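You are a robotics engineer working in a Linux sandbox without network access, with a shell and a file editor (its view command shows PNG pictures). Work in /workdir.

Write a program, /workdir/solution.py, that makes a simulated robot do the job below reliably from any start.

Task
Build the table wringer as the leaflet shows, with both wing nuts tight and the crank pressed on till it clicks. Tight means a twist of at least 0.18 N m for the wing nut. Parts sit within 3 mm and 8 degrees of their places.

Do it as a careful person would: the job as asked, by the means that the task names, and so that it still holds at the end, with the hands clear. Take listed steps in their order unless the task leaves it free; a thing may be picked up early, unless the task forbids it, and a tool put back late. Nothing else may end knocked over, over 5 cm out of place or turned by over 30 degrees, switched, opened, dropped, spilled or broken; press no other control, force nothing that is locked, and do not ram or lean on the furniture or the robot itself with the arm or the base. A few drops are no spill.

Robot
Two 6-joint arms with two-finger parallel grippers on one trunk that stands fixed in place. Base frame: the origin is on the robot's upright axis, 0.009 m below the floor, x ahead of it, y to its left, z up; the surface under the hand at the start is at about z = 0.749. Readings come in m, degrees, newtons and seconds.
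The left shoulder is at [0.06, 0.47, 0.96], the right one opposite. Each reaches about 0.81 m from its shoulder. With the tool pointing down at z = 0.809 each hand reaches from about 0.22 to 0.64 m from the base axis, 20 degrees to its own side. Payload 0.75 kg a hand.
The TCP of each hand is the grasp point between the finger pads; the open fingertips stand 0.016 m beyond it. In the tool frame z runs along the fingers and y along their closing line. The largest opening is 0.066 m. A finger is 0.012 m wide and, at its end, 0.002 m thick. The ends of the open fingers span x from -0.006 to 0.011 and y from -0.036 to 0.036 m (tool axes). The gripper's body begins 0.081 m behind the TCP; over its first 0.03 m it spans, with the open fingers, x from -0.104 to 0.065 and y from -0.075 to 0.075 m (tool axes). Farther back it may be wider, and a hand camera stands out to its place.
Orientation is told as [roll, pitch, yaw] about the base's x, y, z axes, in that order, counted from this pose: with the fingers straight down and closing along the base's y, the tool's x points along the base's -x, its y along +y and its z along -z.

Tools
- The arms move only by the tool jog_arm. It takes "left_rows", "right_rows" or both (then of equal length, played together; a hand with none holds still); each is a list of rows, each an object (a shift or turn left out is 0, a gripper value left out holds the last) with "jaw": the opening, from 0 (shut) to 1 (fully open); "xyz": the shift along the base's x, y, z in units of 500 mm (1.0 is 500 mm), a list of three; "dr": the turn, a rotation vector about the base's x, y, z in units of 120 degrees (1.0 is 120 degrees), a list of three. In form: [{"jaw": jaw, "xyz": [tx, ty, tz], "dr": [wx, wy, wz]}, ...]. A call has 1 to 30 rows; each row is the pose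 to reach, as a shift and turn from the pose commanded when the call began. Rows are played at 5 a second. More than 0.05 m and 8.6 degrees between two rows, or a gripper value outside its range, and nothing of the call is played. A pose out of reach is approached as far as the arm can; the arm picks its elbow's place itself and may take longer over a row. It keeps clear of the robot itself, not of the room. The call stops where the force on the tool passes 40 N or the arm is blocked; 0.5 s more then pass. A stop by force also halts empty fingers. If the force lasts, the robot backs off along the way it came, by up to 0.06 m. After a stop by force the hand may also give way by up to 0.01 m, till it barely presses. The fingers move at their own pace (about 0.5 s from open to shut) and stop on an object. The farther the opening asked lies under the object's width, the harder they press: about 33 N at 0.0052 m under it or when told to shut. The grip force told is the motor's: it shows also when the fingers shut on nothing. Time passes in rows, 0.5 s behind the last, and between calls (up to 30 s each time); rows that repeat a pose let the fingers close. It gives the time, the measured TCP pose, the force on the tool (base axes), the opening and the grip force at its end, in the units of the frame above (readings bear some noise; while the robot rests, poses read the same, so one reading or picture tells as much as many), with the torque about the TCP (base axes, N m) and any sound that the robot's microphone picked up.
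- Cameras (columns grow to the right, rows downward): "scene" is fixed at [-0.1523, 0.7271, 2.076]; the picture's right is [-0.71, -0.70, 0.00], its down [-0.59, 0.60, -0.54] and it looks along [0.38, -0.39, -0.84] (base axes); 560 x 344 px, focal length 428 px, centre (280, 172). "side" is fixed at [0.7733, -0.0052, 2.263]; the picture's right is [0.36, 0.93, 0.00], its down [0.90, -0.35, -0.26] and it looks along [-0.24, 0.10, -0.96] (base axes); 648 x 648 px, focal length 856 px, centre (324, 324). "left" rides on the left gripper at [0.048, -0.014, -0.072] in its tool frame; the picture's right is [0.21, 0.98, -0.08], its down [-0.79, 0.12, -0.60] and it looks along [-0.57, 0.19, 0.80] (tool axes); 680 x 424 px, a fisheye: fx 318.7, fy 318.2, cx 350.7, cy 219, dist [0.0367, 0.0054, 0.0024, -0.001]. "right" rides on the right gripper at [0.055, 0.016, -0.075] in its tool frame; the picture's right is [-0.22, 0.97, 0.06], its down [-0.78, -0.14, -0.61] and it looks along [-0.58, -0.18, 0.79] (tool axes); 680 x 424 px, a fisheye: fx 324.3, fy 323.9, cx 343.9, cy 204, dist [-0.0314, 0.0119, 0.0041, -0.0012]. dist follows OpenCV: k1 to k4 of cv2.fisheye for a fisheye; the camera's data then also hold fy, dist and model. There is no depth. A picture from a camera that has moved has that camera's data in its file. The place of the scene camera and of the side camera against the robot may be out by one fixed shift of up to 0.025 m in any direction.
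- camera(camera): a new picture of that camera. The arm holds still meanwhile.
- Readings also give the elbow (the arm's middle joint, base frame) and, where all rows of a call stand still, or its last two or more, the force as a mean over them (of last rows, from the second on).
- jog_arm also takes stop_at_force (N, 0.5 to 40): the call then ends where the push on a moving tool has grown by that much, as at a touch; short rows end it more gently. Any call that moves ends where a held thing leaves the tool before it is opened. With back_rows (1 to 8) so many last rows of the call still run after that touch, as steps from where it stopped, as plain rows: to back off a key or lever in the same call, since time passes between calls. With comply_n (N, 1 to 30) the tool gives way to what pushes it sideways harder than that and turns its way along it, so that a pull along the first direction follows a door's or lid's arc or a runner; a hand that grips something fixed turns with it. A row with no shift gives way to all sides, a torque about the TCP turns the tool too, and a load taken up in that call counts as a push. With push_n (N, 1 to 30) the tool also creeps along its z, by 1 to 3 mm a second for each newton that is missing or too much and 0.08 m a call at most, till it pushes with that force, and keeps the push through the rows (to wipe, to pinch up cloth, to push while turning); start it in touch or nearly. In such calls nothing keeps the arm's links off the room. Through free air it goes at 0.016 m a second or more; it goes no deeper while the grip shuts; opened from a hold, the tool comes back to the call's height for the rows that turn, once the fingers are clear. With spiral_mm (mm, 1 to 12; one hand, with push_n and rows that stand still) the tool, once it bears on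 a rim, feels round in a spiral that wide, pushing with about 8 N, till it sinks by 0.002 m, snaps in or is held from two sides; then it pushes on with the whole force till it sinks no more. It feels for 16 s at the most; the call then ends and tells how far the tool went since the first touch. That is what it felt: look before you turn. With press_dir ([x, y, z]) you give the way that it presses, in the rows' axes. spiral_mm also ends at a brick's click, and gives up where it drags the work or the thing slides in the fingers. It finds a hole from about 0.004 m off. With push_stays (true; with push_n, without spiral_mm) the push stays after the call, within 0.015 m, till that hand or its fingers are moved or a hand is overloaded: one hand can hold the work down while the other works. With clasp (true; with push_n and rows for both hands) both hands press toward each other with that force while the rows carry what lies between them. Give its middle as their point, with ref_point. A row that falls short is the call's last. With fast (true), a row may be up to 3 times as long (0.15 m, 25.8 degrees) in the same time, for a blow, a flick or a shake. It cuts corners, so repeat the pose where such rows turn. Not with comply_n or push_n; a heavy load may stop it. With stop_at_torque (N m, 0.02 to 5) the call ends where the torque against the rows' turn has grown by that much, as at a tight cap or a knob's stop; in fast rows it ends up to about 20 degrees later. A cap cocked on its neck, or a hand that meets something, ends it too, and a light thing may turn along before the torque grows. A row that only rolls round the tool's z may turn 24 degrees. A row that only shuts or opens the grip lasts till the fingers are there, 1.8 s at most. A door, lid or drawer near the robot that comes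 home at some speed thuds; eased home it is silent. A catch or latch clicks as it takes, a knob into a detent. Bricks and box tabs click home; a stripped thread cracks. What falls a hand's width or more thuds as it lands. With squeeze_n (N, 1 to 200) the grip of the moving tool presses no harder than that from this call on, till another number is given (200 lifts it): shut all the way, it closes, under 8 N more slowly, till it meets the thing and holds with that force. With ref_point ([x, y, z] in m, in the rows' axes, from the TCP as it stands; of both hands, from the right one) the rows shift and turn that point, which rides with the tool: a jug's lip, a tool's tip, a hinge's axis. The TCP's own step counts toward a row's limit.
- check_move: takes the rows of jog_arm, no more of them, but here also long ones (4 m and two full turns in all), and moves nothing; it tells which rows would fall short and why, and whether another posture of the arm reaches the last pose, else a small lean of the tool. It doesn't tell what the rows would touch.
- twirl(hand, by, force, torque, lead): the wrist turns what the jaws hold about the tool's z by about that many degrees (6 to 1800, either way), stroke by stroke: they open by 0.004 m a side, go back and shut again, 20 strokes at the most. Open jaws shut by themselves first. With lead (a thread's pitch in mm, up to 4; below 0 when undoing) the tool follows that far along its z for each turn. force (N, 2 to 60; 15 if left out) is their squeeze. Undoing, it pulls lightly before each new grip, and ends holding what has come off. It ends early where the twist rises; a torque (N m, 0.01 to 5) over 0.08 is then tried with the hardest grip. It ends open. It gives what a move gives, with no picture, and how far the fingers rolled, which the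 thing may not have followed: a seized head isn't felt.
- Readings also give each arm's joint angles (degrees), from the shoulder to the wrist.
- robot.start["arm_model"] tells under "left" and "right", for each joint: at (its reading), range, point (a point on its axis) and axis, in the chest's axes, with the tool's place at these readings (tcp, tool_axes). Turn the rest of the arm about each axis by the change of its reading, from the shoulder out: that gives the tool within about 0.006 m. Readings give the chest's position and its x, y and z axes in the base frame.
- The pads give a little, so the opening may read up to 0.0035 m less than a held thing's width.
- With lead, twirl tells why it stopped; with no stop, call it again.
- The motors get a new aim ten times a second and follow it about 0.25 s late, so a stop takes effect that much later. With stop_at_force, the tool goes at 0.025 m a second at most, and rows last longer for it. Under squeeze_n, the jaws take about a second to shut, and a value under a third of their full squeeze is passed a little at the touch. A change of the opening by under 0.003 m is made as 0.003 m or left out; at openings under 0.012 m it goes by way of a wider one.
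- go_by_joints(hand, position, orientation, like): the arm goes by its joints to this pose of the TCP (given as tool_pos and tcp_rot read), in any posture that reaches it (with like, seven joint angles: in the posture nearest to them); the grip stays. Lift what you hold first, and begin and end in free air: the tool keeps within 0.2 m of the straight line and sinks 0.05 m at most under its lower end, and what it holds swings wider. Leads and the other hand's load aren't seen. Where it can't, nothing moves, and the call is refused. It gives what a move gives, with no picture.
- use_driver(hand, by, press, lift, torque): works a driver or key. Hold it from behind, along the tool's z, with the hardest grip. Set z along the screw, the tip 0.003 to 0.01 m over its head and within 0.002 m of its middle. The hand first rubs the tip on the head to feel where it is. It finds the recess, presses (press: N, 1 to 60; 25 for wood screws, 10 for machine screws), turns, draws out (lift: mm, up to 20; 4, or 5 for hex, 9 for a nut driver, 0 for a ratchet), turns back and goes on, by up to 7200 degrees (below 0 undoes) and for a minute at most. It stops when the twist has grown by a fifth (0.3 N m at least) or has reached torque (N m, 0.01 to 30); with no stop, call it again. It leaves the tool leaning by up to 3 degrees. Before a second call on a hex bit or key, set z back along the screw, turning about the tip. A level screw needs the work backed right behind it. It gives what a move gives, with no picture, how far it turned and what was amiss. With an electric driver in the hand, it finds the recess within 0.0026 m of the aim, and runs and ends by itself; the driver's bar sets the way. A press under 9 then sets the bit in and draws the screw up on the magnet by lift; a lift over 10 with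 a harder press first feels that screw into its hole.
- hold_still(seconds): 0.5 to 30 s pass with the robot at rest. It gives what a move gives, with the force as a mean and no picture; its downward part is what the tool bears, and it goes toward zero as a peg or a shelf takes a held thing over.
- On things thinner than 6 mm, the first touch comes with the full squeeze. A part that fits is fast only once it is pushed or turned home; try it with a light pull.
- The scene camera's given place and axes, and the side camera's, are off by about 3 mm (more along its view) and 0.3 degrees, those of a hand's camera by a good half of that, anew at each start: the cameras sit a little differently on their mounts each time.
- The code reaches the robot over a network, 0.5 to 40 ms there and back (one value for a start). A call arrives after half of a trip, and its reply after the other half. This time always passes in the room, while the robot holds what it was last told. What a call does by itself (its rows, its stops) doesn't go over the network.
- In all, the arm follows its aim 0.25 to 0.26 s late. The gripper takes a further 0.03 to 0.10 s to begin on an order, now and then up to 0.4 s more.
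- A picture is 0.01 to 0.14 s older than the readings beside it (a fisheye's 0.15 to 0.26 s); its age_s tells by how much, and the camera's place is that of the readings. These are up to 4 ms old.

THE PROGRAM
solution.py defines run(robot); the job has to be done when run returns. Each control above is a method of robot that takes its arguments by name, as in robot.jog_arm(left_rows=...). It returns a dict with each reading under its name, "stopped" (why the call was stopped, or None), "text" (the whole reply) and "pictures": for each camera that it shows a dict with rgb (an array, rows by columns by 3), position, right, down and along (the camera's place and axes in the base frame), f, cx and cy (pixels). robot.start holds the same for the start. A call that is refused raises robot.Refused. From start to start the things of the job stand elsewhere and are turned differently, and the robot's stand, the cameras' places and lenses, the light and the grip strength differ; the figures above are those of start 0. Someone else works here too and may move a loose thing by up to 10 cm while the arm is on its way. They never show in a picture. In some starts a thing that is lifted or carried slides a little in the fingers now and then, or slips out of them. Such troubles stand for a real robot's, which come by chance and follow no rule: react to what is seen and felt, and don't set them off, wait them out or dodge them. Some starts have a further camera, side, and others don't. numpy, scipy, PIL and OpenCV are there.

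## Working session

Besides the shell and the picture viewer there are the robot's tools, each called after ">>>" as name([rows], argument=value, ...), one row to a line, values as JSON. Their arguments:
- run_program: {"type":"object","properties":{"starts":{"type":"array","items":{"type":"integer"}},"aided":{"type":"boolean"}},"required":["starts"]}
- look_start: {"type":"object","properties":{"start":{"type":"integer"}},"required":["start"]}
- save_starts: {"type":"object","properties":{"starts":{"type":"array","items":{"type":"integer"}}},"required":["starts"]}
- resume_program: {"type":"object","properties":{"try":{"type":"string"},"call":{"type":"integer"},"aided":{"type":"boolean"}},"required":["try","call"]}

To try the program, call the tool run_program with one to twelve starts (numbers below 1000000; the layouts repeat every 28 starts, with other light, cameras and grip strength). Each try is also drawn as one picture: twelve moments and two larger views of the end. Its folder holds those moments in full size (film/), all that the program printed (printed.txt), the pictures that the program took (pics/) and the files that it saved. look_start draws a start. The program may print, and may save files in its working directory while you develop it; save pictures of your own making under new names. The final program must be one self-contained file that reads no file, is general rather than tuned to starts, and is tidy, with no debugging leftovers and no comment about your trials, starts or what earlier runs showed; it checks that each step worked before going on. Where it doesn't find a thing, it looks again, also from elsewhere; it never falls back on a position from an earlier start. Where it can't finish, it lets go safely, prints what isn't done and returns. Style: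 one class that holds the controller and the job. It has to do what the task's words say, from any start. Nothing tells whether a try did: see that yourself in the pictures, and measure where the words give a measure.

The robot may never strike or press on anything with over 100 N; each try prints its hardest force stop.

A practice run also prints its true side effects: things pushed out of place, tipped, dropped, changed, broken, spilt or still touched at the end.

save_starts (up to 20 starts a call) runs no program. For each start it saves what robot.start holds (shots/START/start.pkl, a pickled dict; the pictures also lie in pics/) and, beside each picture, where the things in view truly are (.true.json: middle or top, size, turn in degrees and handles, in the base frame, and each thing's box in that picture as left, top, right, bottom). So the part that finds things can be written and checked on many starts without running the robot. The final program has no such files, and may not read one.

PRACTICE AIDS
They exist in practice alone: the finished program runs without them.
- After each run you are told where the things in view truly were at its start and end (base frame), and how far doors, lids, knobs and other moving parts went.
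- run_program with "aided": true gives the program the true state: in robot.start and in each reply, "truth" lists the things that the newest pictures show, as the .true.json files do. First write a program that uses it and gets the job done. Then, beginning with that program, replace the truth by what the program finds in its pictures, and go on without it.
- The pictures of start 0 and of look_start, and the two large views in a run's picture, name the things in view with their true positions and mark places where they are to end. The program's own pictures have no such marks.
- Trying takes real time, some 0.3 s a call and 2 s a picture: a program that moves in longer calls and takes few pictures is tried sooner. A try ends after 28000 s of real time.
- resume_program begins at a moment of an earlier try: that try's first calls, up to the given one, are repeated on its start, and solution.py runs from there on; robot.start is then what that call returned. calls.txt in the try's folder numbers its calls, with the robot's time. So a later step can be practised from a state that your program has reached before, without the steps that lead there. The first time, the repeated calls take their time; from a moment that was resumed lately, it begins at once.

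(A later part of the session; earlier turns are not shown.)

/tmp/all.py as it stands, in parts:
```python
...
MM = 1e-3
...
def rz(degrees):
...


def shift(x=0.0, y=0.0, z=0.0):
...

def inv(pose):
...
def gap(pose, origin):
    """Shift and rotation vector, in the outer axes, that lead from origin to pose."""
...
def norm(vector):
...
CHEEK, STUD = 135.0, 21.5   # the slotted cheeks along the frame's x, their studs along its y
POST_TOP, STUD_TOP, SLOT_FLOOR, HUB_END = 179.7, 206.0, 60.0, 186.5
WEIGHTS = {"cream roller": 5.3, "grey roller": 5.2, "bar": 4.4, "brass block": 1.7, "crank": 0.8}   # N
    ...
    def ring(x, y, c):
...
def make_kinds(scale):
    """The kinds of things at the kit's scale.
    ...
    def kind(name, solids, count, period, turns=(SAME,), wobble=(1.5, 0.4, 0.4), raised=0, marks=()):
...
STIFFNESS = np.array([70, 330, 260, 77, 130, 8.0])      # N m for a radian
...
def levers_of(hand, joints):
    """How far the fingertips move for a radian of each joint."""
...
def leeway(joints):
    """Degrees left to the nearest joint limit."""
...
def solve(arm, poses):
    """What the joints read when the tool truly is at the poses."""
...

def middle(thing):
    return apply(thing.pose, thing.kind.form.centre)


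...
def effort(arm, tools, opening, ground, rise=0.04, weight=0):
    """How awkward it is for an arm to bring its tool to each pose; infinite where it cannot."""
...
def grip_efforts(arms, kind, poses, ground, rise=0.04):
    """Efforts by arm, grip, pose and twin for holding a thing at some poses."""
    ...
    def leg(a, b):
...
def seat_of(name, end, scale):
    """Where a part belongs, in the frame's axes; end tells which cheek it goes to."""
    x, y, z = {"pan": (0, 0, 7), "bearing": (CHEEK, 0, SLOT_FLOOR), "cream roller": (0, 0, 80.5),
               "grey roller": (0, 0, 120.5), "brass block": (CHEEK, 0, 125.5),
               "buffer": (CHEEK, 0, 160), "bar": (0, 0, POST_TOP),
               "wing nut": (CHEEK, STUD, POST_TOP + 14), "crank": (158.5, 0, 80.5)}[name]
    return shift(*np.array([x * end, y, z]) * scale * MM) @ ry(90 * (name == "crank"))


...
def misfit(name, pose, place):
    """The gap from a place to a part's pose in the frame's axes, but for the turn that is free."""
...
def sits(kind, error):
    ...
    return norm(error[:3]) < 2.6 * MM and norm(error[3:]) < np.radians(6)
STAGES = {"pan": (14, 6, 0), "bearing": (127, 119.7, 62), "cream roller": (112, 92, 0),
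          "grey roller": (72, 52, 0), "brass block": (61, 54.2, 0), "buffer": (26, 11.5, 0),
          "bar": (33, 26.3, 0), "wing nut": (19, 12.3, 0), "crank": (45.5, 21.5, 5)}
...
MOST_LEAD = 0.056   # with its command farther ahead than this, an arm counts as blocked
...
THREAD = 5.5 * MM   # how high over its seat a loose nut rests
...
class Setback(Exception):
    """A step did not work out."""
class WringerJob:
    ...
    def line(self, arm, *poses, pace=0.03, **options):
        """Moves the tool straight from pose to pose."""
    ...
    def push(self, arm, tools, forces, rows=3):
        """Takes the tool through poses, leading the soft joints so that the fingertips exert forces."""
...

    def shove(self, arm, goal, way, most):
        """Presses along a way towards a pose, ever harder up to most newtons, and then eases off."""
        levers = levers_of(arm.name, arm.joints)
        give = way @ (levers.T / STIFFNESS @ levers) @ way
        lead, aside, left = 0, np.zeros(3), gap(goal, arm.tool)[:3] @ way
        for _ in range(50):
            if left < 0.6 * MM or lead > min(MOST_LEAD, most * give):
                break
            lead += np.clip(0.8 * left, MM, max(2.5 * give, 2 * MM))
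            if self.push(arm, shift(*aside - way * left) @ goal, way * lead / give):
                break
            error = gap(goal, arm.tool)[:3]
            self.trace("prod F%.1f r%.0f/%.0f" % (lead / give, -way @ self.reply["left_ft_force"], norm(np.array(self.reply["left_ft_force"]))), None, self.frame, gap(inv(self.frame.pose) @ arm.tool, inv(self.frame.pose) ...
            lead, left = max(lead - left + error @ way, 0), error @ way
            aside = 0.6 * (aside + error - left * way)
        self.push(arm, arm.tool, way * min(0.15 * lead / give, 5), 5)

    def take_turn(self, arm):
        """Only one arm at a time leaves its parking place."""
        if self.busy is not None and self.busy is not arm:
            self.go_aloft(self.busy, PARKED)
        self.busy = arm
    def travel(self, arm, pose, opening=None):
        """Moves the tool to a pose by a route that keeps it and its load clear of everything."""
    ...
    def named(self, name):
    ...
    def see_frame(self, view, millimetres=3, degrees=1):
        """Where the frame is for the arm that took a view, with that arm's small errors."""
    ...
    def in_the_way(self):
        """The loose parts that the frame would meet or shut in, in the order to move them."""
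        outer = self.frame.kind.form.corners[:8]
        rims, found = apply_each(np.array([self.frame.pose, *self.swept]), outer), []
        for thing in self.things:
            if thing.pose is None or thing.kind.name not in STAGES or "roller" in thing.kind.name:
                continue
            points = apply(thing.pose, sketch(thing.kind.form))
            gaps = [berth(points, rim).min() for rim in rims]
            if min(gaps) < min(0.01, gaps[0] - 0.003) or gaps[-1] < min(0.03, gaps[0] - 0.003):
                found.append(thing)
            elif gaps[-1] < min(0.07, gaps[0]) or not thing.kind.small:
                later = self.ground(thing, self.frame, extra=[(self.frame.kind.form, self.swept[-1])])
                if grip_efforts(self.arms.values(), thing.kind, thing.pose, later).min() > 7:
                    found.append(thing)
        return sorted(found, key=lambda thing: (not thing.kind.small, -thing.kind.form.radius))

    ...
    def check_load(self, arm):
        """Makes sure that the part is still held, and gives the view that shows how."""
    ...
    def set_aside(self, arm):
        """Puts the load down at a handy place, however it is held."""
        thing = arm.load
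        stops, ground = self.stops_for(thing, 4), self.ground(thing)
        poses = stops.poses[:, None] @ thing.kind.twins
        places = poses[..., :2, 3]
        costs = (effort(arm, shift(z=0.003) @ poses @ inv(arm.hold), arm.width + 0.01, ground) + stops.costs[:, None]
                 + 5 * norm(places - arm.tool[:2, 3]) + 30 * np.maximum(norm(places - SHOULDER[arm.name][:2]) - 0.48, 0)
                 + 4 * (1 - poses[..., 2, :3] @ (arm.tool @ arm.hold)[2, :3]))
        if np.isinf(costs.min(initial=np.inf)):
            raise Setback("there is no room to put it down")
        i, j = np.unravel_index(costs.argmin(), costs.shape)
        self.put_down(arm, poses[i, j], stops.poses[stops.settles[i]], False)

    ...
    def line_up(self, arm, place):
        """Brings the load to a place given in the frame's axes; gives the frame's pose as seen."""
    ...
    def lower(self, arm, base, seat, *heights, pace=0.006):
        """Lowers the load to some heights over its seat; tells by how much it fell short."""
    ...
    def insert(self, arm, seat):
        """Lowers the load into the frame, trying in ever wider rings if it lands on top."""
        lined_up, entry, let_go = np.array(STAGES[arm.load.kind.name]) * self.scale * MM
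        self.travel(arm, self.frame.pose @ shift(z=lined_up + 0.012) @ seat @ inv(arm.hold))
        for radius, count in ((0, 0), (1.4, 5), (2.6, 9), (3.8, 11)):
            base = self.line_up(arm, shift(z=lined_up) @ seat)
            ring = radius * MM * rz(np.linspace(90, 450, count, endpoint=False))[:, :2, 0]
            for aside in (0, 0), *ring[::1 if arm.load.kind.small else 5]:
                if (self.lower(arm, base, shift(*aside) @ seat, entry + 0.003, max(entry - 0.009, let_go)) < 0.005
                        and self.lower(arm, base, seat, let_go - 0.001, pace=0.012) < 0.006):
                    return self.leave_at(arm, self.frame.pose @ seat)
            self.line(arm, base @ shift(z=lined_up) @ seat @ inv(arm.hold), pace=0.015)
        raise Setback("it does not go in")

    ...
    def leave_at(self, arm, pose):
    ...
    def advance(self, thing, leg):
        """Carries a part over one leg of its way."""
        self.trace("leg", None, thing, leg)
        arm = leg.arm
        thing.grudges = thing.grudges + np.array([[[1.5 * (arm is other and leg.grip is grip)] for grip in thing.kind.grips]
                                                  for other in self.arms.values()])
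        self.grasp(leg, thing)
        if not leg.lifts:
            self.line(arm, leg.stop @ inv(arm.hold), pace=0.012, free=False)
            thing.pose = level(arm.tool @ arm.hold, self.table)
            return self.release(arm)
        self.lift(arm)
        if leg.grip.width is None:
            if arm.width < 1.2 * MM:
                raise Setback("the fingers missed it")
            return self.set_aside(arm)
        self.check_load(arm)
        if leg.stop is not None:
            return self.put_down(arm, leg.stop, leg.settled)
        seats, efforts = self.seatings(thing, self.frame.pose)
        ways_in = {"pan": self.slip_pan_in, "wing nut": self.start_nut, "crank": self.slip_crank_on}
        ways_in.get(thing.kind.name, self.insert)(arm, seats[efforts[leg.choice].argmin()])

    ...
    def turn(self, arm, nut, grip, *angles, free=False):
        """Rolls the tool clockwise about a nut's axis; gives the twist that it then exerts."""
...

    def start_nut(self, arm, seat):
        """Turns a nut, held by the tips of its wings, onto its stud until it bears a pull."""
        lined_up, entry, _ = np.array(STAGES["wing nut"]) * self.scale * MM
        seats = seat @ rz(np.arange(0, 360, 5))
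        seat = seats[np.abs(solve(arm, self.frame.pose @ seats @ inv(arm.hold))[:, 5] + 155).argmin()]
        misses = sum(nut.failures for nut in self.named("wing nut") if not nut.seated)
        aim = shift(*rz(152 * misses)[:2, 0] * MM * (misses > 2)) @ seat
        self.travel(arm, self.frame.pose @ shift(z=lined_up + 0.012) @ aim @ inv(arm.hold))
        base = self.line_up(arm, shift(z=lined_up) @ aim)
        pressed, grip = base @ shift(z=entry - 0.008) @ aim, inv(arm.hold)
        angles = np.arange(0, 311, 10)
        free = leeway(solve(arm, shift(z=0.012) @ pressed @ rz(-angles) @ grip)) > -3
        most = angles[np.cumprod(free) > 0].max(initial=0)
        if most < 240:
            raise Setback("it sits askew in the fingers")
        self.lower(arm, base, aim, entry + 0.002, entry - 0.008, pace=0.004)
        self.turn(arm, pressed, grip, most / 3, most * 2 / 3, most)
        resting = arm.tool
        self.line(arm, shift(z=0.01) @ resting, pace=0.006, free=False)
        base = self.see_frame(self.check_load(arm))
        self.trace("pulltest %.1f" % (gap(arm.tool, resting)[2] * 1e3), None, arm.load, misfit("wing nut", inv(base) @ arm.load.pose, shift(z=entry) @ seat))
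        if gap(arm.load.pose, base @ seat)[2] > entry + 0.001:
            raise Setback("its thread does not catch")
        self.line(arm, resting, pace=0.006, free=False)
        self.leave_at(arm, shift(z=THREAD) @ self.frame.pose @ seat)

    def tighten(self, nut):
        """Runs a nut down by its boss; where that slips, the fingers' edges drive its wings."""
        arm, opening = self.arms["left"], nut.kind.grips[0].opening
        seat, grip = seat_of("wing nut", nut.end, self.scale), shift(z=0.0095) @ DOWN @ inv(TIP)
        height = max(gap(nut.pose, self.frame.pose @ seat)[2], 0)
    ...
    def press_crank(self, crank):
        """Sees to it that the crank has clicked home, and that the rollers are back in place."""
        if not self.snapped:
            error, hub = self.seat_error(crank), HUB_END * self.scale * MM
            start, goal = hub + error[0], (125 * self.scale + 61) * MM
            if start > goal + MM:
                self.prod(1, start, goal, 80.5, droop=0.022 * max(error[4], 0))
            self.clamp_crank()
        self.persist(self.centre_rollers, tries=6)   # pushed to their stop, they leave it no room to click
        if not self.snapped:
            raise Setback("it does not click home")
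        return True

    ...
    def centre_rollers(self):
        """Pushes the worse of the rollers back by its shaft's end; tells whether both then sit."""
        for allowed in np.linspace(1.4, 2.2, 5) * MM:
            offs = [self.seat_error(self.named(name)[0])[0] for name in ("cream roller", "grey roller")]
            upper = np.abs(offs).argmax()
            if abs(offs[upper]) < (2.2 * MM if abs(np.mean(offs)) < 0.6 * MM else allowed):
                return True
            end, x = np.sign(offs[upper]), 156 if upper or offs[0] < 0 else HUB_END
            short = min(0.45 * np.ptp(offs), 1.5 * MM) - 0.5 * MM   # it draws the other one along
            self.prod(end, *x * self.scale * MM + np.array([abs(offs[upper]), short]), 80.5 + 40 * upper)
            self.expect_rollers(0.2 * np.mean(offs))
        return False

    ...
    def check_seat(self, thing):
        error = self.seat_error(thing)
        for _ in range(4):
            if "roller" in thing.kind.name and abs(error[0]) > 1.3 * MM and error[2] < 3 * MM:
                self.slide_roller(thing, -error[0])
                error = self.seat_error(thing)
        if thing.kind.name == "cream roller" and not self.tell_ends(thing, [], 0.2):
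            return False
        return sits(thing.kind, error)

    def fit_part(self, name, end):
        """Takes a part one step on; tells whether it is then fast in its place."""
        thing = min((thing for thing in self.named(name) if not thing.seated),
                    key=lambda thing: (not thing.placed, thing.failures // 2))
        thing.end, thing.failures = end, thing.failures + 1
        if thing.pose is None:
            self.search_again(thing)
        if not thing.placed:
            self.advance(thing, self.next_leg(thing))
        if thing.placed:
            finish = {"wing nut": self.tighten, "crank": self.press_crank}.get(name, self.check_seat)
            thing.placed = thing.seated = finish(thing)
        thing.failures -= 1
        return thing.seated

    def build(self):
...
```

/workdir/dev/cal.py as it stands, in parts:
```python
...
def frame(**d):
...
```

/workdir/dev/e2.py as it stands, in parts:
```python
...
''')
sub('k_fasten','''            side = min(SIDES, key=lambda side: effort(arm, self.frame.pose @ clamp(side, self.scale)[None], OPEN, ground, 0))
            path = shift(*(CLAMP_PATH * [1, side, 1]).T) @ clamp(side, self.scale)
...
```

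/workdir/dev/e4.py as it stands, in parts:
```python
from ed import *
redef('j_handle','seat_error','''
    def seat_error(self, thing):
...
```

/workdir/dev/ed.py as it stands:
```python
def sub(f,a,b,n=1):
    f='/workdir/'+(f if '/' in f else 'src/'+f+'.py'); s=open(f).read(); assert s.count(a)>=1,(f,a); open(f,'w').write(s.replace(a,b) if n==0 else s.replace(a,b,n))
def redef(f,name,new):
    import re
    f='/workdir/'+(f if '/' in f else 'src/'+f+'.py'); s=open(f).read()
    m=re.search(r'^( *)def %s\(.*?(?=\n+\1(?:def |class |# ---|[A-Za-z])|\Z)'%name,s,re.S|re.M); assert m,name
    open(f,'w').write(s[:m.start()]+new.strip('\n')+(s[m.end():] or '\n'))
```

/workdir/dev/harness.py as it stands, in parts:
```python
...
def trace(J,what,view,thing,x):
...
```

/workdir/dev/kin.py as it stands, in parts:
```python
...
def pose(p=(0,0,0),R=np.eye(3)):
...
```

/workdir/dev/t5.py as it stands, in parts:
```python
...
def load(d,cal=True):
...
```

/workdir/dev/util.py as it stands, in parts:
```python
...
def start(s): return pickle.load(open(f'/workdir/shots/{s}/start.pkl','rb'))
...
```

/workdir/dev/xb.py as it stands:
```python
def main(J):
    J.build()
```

```bash
cd /workdir/dev; awk '($1>1272 && $1<1286)||($1>1308&&$1<1321)||($1>1380&&$1<1393)||($1>1418&&$1<1432)' ../runs/065_start24/out.txt | grep -E "prod" | sed -E 's/ +/ /g; s/ T eng.*tilt 90//' | cut -c1-120; sed -n 1,200p ../src/d_arm.py | grep -nE "^[A-Z_, ]+ =|^def " 
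```

```text
1274 2054 prod F2.4 r5/7 frame [-8.1 -0.4 0. 0. 0. 0.2] cream -7.8 grey -7.9
1275 2055 prod F4.7 r6/7 frame [-7.2 -0.9 -0.4 -0.2 -0.1 0.1] cream -6.8 grey -6.9
1276 2056 prod F6.4 r10/11 frame [-6.5 -0.3 -0.4 -0.3 -0.2 0.3] cream -6.8 grey -6.0
1277 2057 prod F8.0 r12/13 frame [-6. -0.8 1.1 -0.2 -0.1 0.2] cream -5.8 grey -6.0
1278 2058 prod F9.6 r10/10 frame [-5.3 -1. -0.4 -0.3 -0.1 0.4] cream -5.8 grey -5.0
1279 2060 prod F10.9 r12/12 frame [-4.9 -1. -0.5 -0.3 -0.2 0.3] cream -4.8 grey -5.0
1280 2061 prod F12.2 r12/12 frame [-4.5 -0.7 -0.3 -0.3 -0.3 0.3] cream -4.8 grey -4.0
1281 2062 prod F13.3 r15/16 frame [-3.8 -0.4 -0.5 -0.3 -0.2 0.4] cream -3.8 grey -4.0
1282 2063 prod F14.1 r17/17 frame [-3.2 -0.2 1.6 -0.2 -0. 0.3] cream -3.8 grey -3.0
1283 2064 prod F14.8 r18/19 frame [-2.6 0.1 0.1 -0.3 -0. 0.6] cream -2.7 grey -1.9
1284 2065 prod F15.4 r15/16 frame [ 9.4 2.7 0. -0. -0.2 -1.1] cream -2.7 grey 10.2
1285 2067 prod 8.6 frame [ 9.5 2.5 -0.1 -0.2 0.1 -0.9] cream -2.8 grey 9.2
1311 2117 prod F2.5 r2/2 frame [ 8.9 0.6 -0.7 0.1 -0. -0.1] cream -2.8 grey 9.2
1312 2118 prod F4.9 r9/10 frame [ 8.2 -0.5 1.6 0.1 -0. -0.2] cream -3.8 grey 9.2
1313 2120 prod F7.0 r8/8 frame [ 7.4 0.1 0.5 0.2 -0.1 -0.1] cream -3.8 grey 8.2
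1314 2121 prod F8.8 r12/13 frame [ 7. 0.2 -0.2 0.1 -0.1 -0.2] cream -4.8 grey 7.2
1315 2122 prod F10.6 r17/19 frame [ 6.1 -0.1 -0.5 0. -0.1 -0.3] cream -4.8 grey 7.2
1316 2123 prod F12.0 r16/17 frame [ 5.6 -0.4 -0.3 0. -0. -0.4] cream -5.8 grey 6.2
1317 2124 prod F13.4 r18/19 frame [ 5.3 -0.7 -0.1 0. -0. -0.4] cream -5.8 grey 6.2
1318 2125 prod F14.7 r18/18 frame [ 4.6 -0.4 -0. 0. -0. -0.3] cream -6.8 grey 5.1
1319 2126 prod F15.8 r14/15 frame [-9.9 6. -0.1 -0.2 0.3 1.7] cream -6.8 grey -9.1
1320 2128 prod 8.1 frame [-9.9 6. -0.2 -0.2 0.2 1.7] cream -6.8 grey -9.1
1381 2238 prod F5.5 r12/14 frame [ 5.5 -1.5 0.6 0.1 0.2 -0.1] cream -4.8 grey 6.2
1382 2239 prod F6.7 r6/6 frame [ 5.1 -1.2 0.6 -0.1 0.3 -0.2] cream -4.8 grey 6.2
1383 2240 prod F8.0 r10/10 frame [ 4.6 -0.2 0.2 0. 0.1 -0.1] cream -5.8 grey 5.1
1384 2242 prod F9.1 r14/15 frame [ 4.3 -0.1 0. -0.2 0.2 -0.2] cream -5.8 grey 5.1
1385 2243 prod F10.2 r14/14 frame [ 3.8 -0.2 0.2 -0.2 0.1 -0.1] cream -5.8 grey 4.1
1386 2244 prod F11.1 r14/15 frame [ 3.3 -0.2 0.3 0. -0.1 -0.2] cream -6.8 grey 4.1
1387 2245 prod F11.9 r16/17 frame [ 3.1 0.1 0.4 -0.1 0. -0.1] cream -6.8 grey 4.1
1388 2246 prod F12.6 r15/16 frame [ 2.2 0.2 0.4 -0.1 0.1 0.1] cream -6.8 grey 3.1
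1389 2247 prod F12.9 r14/14 frame [ 1.7 0.3 0.4 -0.1 0.1 0.2] cream -7.8 grey 2.1
1390 2248 prod F13.2 r18/18 frame [1.1 0.1 0.4 0. 0. 0.1] cream -7.8 grey 2.1
1391 2250 prod F13.3 r19/20 frame [ 0.3 -0.1 0.5 0.1 -0.1 0.2] cream -8.8 grey 1.1
1392 2251 prod 5.9 frame [-0.1 1.6 2. 0.2 -0.7 0.4] cream -8.8 grey 1.1
1419 2302 prod F4.1 r4/4 frame [-6.8 -0.7 -0.3 -0.2 -0.5 0.2] cream -7.8 grey 1.1
1420 2303 prod F5.9 r7/8 frame [-6.1 -0.4 -0.5 -0.3 -0.5 0.3] cream -6.8 grey 2.1
1421 2304 prod F7.4 r10/11 frame [-5.7 0. 0.8 -0.1 -0.3 0.2] cream -6.8 grey 2.1
1422 2305 prod F8.9 r12/13 frame [-5.4 0.1 -0.1 0.1 -0.3 0.2] cream -6.8 grey 2.1
1423 2306 prod F10.3 r15/15 frame [-5. -0.1 -0.9 0.1 -0.3 0.3] cream -6.8 grey 2.1
1424 2308 prod F11.6 r15/15 frame [-4.9 0.3 1.6 0.1 -0.2 0.5] cream -6.8 grey 3.1
1425 2309 prod F13.0 r13/13 frame [-4.9 0. 0.6 -0. -0.2 0.4] cream -5.8 grey 3.1
1426 2310 prod F14.4 r15/15 frame [-4.8 -0.2 0.4 -0. -0.2 0.4] cream -5.8 grey 3.1
1427 2311 prod F15.8 r17/17 frame [-4.5 0.2 0.6 -0.1 -0.3 0.5] cream -5.8 grey 3.1
1428 2312 prod F17.0 r19/19 frame [-4.2 0.2 0.3 -0.1 -0.4 0.5] cream -5.8 grey 3.1
1429 2313 prod F18.1 r19/19 frame [-4. 0.1 0.3 -0.2 -0.5 0.5] cream -4.8 grey 4.1
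1430 2314 prod F19.1 r18/18 frame [ 3.3 -0.2 -0.8 -0.4 -1. -0.1] cream 2.2 grey 10.2
1431 2316 prod 7.1 frame [ 3.4 -0.2 0.2 -0.4 -0.7 -0.2] cream 2.2 grey 10.2
4:HANDS = ("left", "right")
5:SHOULDER = {"left": np.array([0.06, 0.47, 0.96]), "right": np.array([0.06, -0.47, 0.96])}
6:OUTWARD = {"left": 1, "right": -1}
7:UPPER_ARM, FOREARM, HAND, ELBOW_BEND = 0.3059, 0.3, 0.1997, 11.23
8:JOINT_LOW = np.array([-100.0, -95, 24, -168, 14, -168])
9:JOINT_HIGH = np.array([100.0, 69, 165, 168, 121, 168])
10:OPEN = 66 * MM
11:PLAY = np.array([0.13, 0.65, 0.45, 0.22, 0.18, 0.12])   # degrees that friction holds a joint back
12:STIFFNESS = np.array([70, 330, 260, 77, 130, 8.0])      # N m for a radian
13:SHOULDER_TORQUE = 12.05                                 # N m
14:OWN_WEIGHTS = np.array([20.9, 12.9, 3.9])               # N that act at the end of each link
17:def forward(hand, joints):
25:def postures(hand, poses):
41:def levers_of(hand, joints):
47:def payload(joints):
56:def leeway(joints):
61:def paced(hand, path, pace):
72:def read_tool(reply, hand):
77:def polar(hand, azimuth, radius, height, tilt=0.0, roll=0.0):
84:BIAS_SPREAD = np.array([1.5, 1.2, 1.2, 3, 2.5, 3, 0.6, 0.6, 4, 4, 3])
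87:def stand(hand, bias):
92:def biased(hand, bias, joints):
97:def solve(arm, poses):
102:def adjust(sightings, start):
```

```bash
cd /workdir/dev; cat pall; cat p9.py; cat ../src/f_tow.py; ls ../runs/*/ck_plac* | sed -E 's/.*start([0-9]+).*/\1/' | sort -n | uniq | tr '\n' ' '
```

```text
#!/bin/bash
cd /workdir; dev/par p1.py $@ | sort -n; cd dev; python -c "
from util import *
cv2.imwrite('a.png',tile([cv2.imread('/tmp/L%02d.png'%s) for s in range(28)],4))"
from lib import *
ims=[]; items=[]
for d in sorted(glob.glob('/workdir/runs/0[34]*')):
    if not os.path.exists(d+'/views.pkl'): continue
    try: J,V,seen=loadrun(os.path.basename(d))
    except Exception as e: continue
    W=[v for v in V if getattr(v,'load',None)=='wing nut' and v.hold[2,2]<-.9 and biased(v.hand,v.bias,v.joints)[2,3]>J.table+.18 and hasattr(v,'file')]
    last=-99
    for v in W:
        if v.n-last>25: items.append((os.path.basename(d),v.n)); last=v.n
print(items); pickle.dump(items,open('/tmp/nuts.pkl','wb'))
for r,n in items[::max(1,len(items)//8)][:8]:
        J,V,seen=loadrun(r)
        v=dev(J,[v for v in V if v.n==n][0]); a=J.arms[v.hand]; a.tool=biased(a.name,a.bias,v.joints); a.hold=v.hold; a.load=J.named(v.load)[0]; J.things=[a.load]
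        try: J.see_load(a,v)
        except Setback: a.load.pose=a.tool@a.hold
        T=a.load.pose; c=project(v.lens,apply(inv(v.pose)@T,a.load.kind.form.centre))*2
        ims+=[label(cv2.getRectSubPix(zoom((255*(v.rgb[...,::-1]/255.)**.7).astype(np.uint8),2),(320,200),(float(c[0]),float(c[1]))),r+' %d'%n),draw(v,[(a.load.kind.form,T)],z=2,crop=(320,200))]
cv2.imwrite('/tmp/t.jpg',tile(ims,4))


# ---------------------------------------------------------------- towing the frame

GYRATION = 0.168   # how far from its middle the frame's friction acts, at the nominal scale


def towed(pose, post, targets, scale, steps=10):
    """The poses that the frame slides through while one post is pulled straight to each target."""
    yaw = np.full(len(targets), heading(pose[:3, 0]))
    start, poses = apply(pose, post)[:2], []
    stride = (targets - start) / steps
    for i in range(1, steps + 1):
        for _ in range(3):
            lever = rz(yaw)[:, :2, :2] @ post[:2]
            twist = lever[:, 0] * stride[:, 1] - lever[:, 1] * stride[:, 0]
            yaw = yaw + np.degrees(twist / ((GYRATION * scale) ** 2 + post[:2] @ post[:2])) / 3
        poses.append(shift(*(start + i * stride).T, pose[2, 3]) @ rz(yaw) @ shift(*-post[:2]))
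    return np.stack(poses, 1)


def remoteness(poses, scale, rollers):
    """How ill the frame's poses suit the left arm's upright hand, and the way to the rollers."""
    posts = apply_each(poses, np.array([(end * CHEEK, y, 0) for end in SIDES for y in (0, STUD)])
                       * scale * MM)[..., :2]
    out = posts - SHOULDER["left"][:2]
    bearing = np.degrees(np.arctan2(out[..., 1], out[..., 0])).min(-1)
    beside = norm(posts[..., None, :] - rollers[:, :2]).min((-1, -2))
    excess = [(norm(out).max(-1) - 0.512) / 0.011, (0.29 - norm(out).min(-1)) / 0.015,
              (-42 - bearing) / 6, (0.15 - beside) / 0.015]
    return np.square(np.maximum(excess, 0)).sum(0)


def plan_tow(arm, frame, kinds, scale, fixed, loose, plot, rollers):
    """Pulls that bring the frame into easy reach: for each, the post and the poses passed."""
    base = frame.kind.form.high
    rim = np.array([(x * base[0], y * base[1], 0) for x in np.linspace(-1, 1, 17)
                    for y in np.linspace(-1, 1, 9) if max(abs(x), abs(y)) == 1])
    strides = np.array([rz(way)[:2, 0] * length for way in range(0, 360, 15)
                        for length in (0.03, 0.06, 0.1, 0.15, 0.2, 0.26, 0.33)])
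    seats = shift(0.005) @ seat_of("crank", 1, scale) @ turns_at_seat("crank")[:, None]
    cranks = seats @ np.array([grip.pose for grip in kinds["crank"].grips if grip.seats])
    alone = relief([(frame.kind.form, shift(0.6, 0, 0.7)),
                    (kinds["bar"].form, shift(0.6, 0, 0.72) @ seat_of("bar", 1, scale))], 0.7)
    usable = (clearance(alone, apply_each(shift(0.6, 0, 0.7) @ cranks, PALM)) > 3) & (cranks[..., 2, 2] < -0.4)
    cranks, swings = cranks[usable], (swing_cost(seats) * usable)[usable]
    cranks, clamps = np.array([cranks, shift(0.05) @ cranks]), clamp_paths(scale)[:, [0, -1]]
    prods = rz(180) @ shift(0.175 * scale, 0, 0.08 * scale) @ PRODS

    def final_cost(pose):
        return (remoteness(pose, scale, rollers)
                + min(30, (effort(arm, pose @ cranks, 0.04, fixed, 0.015).max(0) + swings).min())
                + min(40, effort(arm, pose @ clamps, OPEN, fixed, 0).max(1).min()) / 2
                + min(40, effort(arm, pose @ prods, 0, fixed, 0).min()) / 3)

    def pulls(pose, end):
        post = np.array([end * CHEEK, 0, 0]) * scale * MM
        paths = towed(pose, post, apply(pose, post)[:2] + strides, scale)
        points = apply_each(paths, rim)
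        free = (headroom(fixed, points) > -2 * MM).sum(-1)
        free_now = (headroom(fixed, apply(pose, rim)) > -2 * MM).sum()
        squeeze = np.array([9, 4, 1.5, 0.5, 0.15, 0, 0])
        cost = (np.maximum(squeeze[free] - squeeze[free_now] * 0.6 ** np.arange(10), 0).sum(1)
                + 3 + 6 * norm(strides) + 2.5 * (headroom(loose, points)[..., 3] < -2 * MM).mean(1)
                + np.where(within(points, plot, 0.01).all((1, 2)), 0, np.inf))
        out = apply_each(paths, post[None])[:, :, 0, :2] - SHOULDER[arm.name][:2]
        arm_of_force = np.abs((out[..., ::-1] * [1, -1] * unit(strides)[:, None]).sum(-1))
        cost += 12 * np.maximum(arm_of_force * norm(out) / 0.49 ** 2 - 1, 0).max(1)
        grips = rz(90 - 90 * end) @ np.array([grip.pose for grip in frame.kind.grips])
        room = np.minimum(leeway(solve(arm, paths[:, 3::3, None] @ grips)).min(1),
                          leeway(solve(arm, pose @ grips))).max(1)
        return paths, cost + np.where(room > 0, 4 * np.exp(-np.maximum(room, 0) / 6), np.inf)

    beam = [Record(pose=frame.pose, cost=0.0, pulls=[])]
    best = final_cost(frame.pose), []
    for _ in range(4):
        options = []
        for node, end in ((node, end) for node in beam for end in SIDES):
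            paths, costs = pulls(node.pose, end)
            hope = node.cost + costs + 2 * np.sqrt(remoteness(paths[:, -1], scale, rollers))
            options += [Record(pose=paths[i, -1], cost=node.cost + costs[i], hope=hope[i],
                               pulls=[*node.pulls, Record(end=end, poses=paths[i])])
                        for i in np.flatnonzero(node.cost + costs < best[0])]
        beam = []
        for node in sorted(options, key=lambda node: node.hope)[:400]:
            apart = [norm(apply(node.pose - other.pose, rim[::8])).max() for other in beam]
            if len(beam) < 24 and min(apart, default=1) > 0.045:
                beam.append(node)
            if node.cost + remoteness(node.pose, scale, rollers) < best[0]:
                best = min(best, (node.cost + final_cost(node.pose), node.pulls), key=lambda b: b[0])
    return best
0 1 2 3 4 5 6 7 8 9 10 11 12 13 14 15 16 17 18 19 20 21 22 23 24 25 26 27 28 33 35 37 
```

```bash
cd /workdir/dev; grep -n "80\.5\|120\.5\|125\.5" ../src/*.py | cut -c1-170; python - <<'E'
from ed import *
sub('c_parts','POST_TOP, STUD_TOP, SLOT_FLOOR, HUB_END = 179.7, 206.0, 60.0, 186.5','POST_TOP, STUD_TOP, SLOT_FLOOR, AXIS, HUB_END = 179.7, 206.0, 60.0, 81.5, 186.5')
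sub('f_plan','''"cream roller": (0, 0, 80.5),
               "grey roller": (0, 0, 120.5), "brass block": (CHEEK, 0, 125.5),
               "buffer": (CHEEK, 0, 160),''','''"cream roller": (0, 0, AXIS),
               "grey roller": (0, 0, AXIS + 40), "brass block": (CHEEK, 0, 124.7),
               "buffer": (CHEEK, 0, 159.5),''')
sub('f_plan','(158.5, 0, 80.5)','(158.5, 0, AXIS)')
sub('f_plan','''"cream roller": (112, 92, 0),
          "grey roller": (72, 52, 0), "brass block": (61, 54.2, 0), "buffer": (26, 11.5, 0),''','''"cream roller": (111, 91, 0),
          "grey roller": (71, 51, 0), "brass block": (62, 55, 0), "buffer": (26, 11.5, 0),''')
sub('k_fasten','start, goal, 80.5,','start, goal, AXIS,')
sub('k_fasten','80.5 + 40 * upper','AXIS + 40 * upper')
sub('i_plan','elif gaps[-1] < min(0.07, gaps[0]) or','elif gaps[-1] < min(0.2, gaps[0]) or')
sub('j_handle','''        places = poses[..., :2, 3]
        costs = (effort(arm, shift(z=0.003) @ poses @ inv(arm.hold), arm.width + 0.01, ground) + stops.costs[:, None]
''','''        places = poses[..., :2, 3]
        retaking = np.minimum(grip_efforts(self.arms.values(), thing.kind, stops.poses, ground).min((0, 1, 3)), 30)
        costs = (effort(arm, shift(z=0.003) @ poses @ inv(arm.hold), arm.width + 0.01, ground)
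                 + (stops.costs + retaking[stops.settles])[:, None]
''')
sub('l_job','''        return sits(thing.kind, error)
''','''        return sits(thing.kind, error / np.interp(thing.failures, [3, 8], [1, 1.5]))
''')
sub('l_job','''            thing.placed = thing.seated = finish(thing)
''','''            thing.placed = thing.seated = finish(thing)
            if not thing.seated:
                raise Setback("it does not sit right")
''')
redef('g_move','shove','''    def shove(self, arm, goal, way, most):
        """Presses along a way towards a pose, just hard enough to make headway, and then eases off.

        Pressed harder, the thing would break loose and the soft arm would spring far past the goal.
        """
        levers = levers_of(arm.name, arm.joints)
        give = way @ (levers.T / STIFFNESS @ levers) @ way
        lead, headway, aside, left = 0, 0, np.zeros(3), gap(goal, arm.tool)[:3] @ way
        for _ in range(80):
            if left < 0.6 * MM or lead > min(MOST_LEAD, most * give):
                break
            if lead < 6 * give or headway < 0.25 * MM:
                lead += np.clip(0.8 * left, MM, max(1.5 * give, 2 * MM))
            if self.push(arm, shift(*aside - way * left) @ goal, way * lead / give, 3 + int(lead / give / 2)):
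                break
            error = gap(goal, arm.tool)[:3]
            self.trace("prod F%.1f r%.0f/%.0f" % (lead / give, -way @ self.reply["left_ft_force"], norm(np.array(self.reply["left_ft_force"]))), None, self.frame, gap(inv(self.frame.pose) @ arm.tool, inv(self.frame.pose) @ goal))
            headway, left = left - error @ way, error @ way
            lead, aside = max(lead - headway, 0), 0.6 * (aside + error - left * way)
        self.push(arm, arm.tool, way * min(0.15 * lead / give, 5), 5)
''')
redef('k_fasten','start_nut','''    def start_nut(self, arm, seat):
        """Turns a nut, held by the tips of its wings, onto its stud until it bears a pull."""
        lined_up, entry, _ = np.array(STAGES["wing nut"]) * self.scale * MM
        if arm.hold[2, 2] > -np.cos(np.radians(12)):
            raise Setback("it sits askew in the fingers")
        seats = seat @ rz(np.arange(0, 360, 5))
        seat = seats[np.abs(solve(arm, self.frame.pose @ seats @ inv(arm.hold))[:, 5] + 155).argmin()]
        misses = sum(nut.failures for nut in self.named("wing nut") if not nut.seated)
        aim = shift(*rz(152 * misses)[:2, 0] * MM * (misses > 2)) @ seat
        self.travel(arm, self.frame.pose @ shift(z=lined_up + 0.012) @ aim @ inv(arm.hold))
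        base, grip = self.line_up(arm, shift(z=lined_up) @ aim), inv(arm.hold)
        angles = np.arange(0, 311, 10)
        free = leeway(solve(arm, base @ shift(z=entry + 0.004) @ aim @ rz(-angles) @ grip)) > -3
        most = angles[np.cumprod(free) > 0].max(initial=0)
        if most < 240 or arm.hold[2, 2] > -np.cos(np.radians(14)):
            raise Setback("it sits askew in the fingers")
        aims, shorts = [aim, *shift(*ring(1.5, 6).T) @ aim], []
        while len(shorts) <= len(aims) and min(shorts, default=1) > 0.0045:   # till it sinks onto the stud
            aim = aims[len(shorts) if len(shorts) < len(aims) else np.argmin(shorts)]
            shorts.append(self.lower(arm, base, aim, entry + 0.003, entry - 0.008, pace=0.004))
        self.turn(arm, base @ shift(z=entry - 0.008) @ aim, grip, most / 3, most * 2 / 3, most)
        resting = arm.tool
        self.line(arm, shift(z=0.01) @ resting, pace=0.006, free=False)
        base = self.see_frame(self.check_load(arm))
        self.trace("pulltest %.1f" % (gap(arm.tool, resting)[2] * 1e3), None, arm.load, misfit("wing nut", inv(base) @ arm.load.pose, shift(z=entry) @ seat))
        if gap(arm.load.pose, base @ seat)[2] > entry + 0.001:
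            raise Setback("its thread does not catch")
        self.line(arm, resting, pace=0.006, free=False)
        self.leave_at(arm, shift(z=THREAD) @ self.frame.pose @ seat)
''')
sub('j_handle','''            ring = radius * MM * rz(np.linspace(90, 450, count, endpoint=False))[:, :2, 0]
            for aside in (0, 0), *ring[::1 if''','''            for aside in (0, 0), *ring(radius, count)[::1 if''')
sub('f_plan','''def middle(thing):''','''def ring(millimetres, count):
    return millimetres * MM * rz(np.linspace(90, 450, count, endpoint=False))[:, :2, 0]


def middle(thing):''')
E
cat > v1.py <<'E'
# virtual run of the planner: python v1.py seed start...
from lib import *
import copy
def virtual(d,seed):
    J=WringerJob.__new__(WringerJob); J.__dict__.update(pickle.load(open(d,'rb'))); J.frame_astray=False; J.swept=[]
    J.kinds=make_kinds(J.scale); WringerJob.trace=lambda *a:None; J.robot=Record(Refused=KeyError); out=[]
    for t in J.things:
        if t.kind.name in STAGES or t is J.frame: t.kind=J.kinds[t.kind.name]; t.failures=0; t.grudges=0
    S=[t for t in J.things if t.kind.name in STAGES and t.kind.small]
    if any(t.pose is None for t in J.things if t.kind.name in STAGES): return 'missing'
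    if seed:
        R=np.random.default_rng(seed); P=[middle(t)[:2] for t in S]
        for t,i in zip(S,R.permutation(len(S))): t.pose=shift(*P[i]+R.uniform(-.008,.008,2),J.table)@rz(R.uniform(0,360))@t.kind.lies[0]
    def put_down(arm,pose,settled,checked=True): arm.load.pose,arm.load.grudges=settled,0; arm.load=None
    def advance(thing,leg):
        out.append('%s%s%.0f%s'%(thing.kind.name[:3],leg.arm.name[0].upper(),leg.cost,'o' if not leg.grip.width else '')) if leg.cost>16 or not leg.grip.width else out.append('.')
        arm=leg.arm; arm.tool=thing.pose@leg.twin@leg.grip.pose; arm.hold=inv(leg.twin@leg.grip.pose); arm.width=leg.grip.opening-.012
        if not leg.lifts: thing.pose=leg.stop
        elif leg.grip.width is None: arm.load=thing; J.set_aside(arm)
        elif leg.stop is not None: thing.pose=leg.settled
        else: thing.pose=J.frame.pose@seat_of(thing.kind.name,thing.end,J.scale); thing.placed=True
    def pull(p): J.frame.pose=p.poses[-1]; out.append('T')
    def again(t): raise Setback('lost %s'%t.last_seen)
    J.put_down=put_down; J.advance=advance; J.pull_frame=pull; J.search_again=again; J.recover=lambda:out.append('!'+str(sys.exc_info()[1])[:28]) if out[-1][0]!='!' else 0
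    for n in 'map_table study_frame tighten press_crank check_seat park'.split(): setattr(J,n,lambda *a:True)
    out.append(''); import io,contextlib; b=io.StringIO()
    with contextlib.redirect_stdout(b): J.build()
    return ' '.join(out).replace('. ','.')+('' if 'built' in b.getvalue() else ' '+b.getvalue()[:60])
for s in sys.argv[2:]:
    d=sorted(glob.glob('/workdir/runs/*_start%s/ck_plac*'%s))[-1]; t0=time.time()
    print(s,virtual(d,int(sys.argv[1]) and int(sys.argv[1])*100+int(s)),'%.0fs'%(time.time()-t0),flush=True)
E
(python v1.py 0 3 & python v1.py 0 18; wait)
```

```text
../src/f_plan.py:312:    x, y, z = {"pan": (0, 0, 7), "bearing": (CHEEK, 0, SLOT_FLOOR), "cream roller": (0, 0, 80.5),
../src/f_plan.py:313:               "grey roller": (0, 0, 120.5), "brass block": (CHEEK, 0, 125.5),
../src/f_plan.py:315:               "wing nut": (CHEEK, STUD, POST_TOP + 14), "crank": (158.5, 0, 80.5)}[name]
../src/k_fasten.py:131:                self.prod(1, start, goal, 80.5, droop=0.022 * max(error[4], 0))
../src/k_fasten.py:182:            self.prod(end, *x * self.scale * MM + np.array([abs(offs[upper]), short]), 80.5 + 40 * upper)
18  winL1o winL2o ..T ..................craR18 31s
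3  ..T .T .............winL2o ....... 40s
```

```bash
cd /workdir/dev; export OMP_NUM_THREADS=1 OPENBLAS_NUM_THREADS=1; (python v1.py 1 $(seq 0 27) > /tmp/v1.txt 2>&1 & python v1.py 2 $(seq 0 27) > /tmp/v2.txt 2>&1; wait); sed -E 's/\.+/./g' /tmp/v1.txt /tmp/v2.txt | sort -n | cut -c1-200
```

```text
Still running in the background as job /tmp/bash_jobs.1000/fe6938a68246 (pid 1340).
```

```bash
cat /tmp/bash_jobs.1000/fe6938a68246/stdout
```

```text
0  .T T . 22s
0  .T T . 27s
1  .barL155 .T barL118 T barL21 . 25s
1  .barL155 .T barL77 T barL16 . 25s
2  .T T . 23s
2  .T T . 26s
3  .T .T . 29s
3  .T .T . 29s
4  .T T T .craL19 . 24s
4  .T T T .craL19 . 25s
5  .T . 18s
5  .T .winL2o . 21s
6  .T .braL16 .craR19 . 21s
6  winL1o .T .winL9o .craR19 . 27s
7  .T .T . 22s
7  .T .T .winL17 . 23s
8  .T .craR21 . 23s
8  .T .craR21 . 25s
9  .T T . 24s
9  .winL1o barL18 .T T . 26s
10  .T T .T .creR27 . 32s
10  .T T T .creR19 . 29s
11  .T T .craR20 . 19s
11  .T T .craR20 . 21s
12 missing 0s
12 missing 0s
13  .T T .craL22 craL16 25s
13  .barL17 barL27 .T T .craL22 craL16 25s
14  .T . 19s
14  .T . 19s
15  .T T . 24s
15  .T T . 25s
16  .T T .creR37 creL19 .craR25 craL19 28s
16  winR2o .T T .creR34 .craR25 craL19 27s
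17  .T .braL9o .winR29 . 24s
17  .T .bufL36 .winR2o . 23s
18  .winR2o .T .craR18 20s
18  winR2o !no hand can get at it .T .!lost [0.35 0.27 0.74] Stopped at buffer: lost [0.35 0.27 0.74]. Not done: buffer,  13s
19  winL19 .T .craR26 craL21 20s
19  winL2o .T .winR22 .craR26 craL21 22s
20  .T T .craR19 . 23s
20  .panL24 T T .craR19 . 22s
21  .T T .winL1o .craR17 . 27s
21  .T T .winR16 .craR17 . 25s
22  .T T . 18s
22  .T T . 20s
23 missing 0s
23 missing 0s
24  .T T .craR24 craL19 22s
24  .T T .craR24 craL19 22s
25  .T T . 24s
25  .T T . 26s
26  .T .craR20 . 18s
26  .T .craR20 . 21s
27  .T T .creL18 . 25s
27  .T T .creL18 . 26s
```

```bash
cd /workdir/dev; ./mk dev/harness.py dev/xb.py
```

```text
(no output)
```

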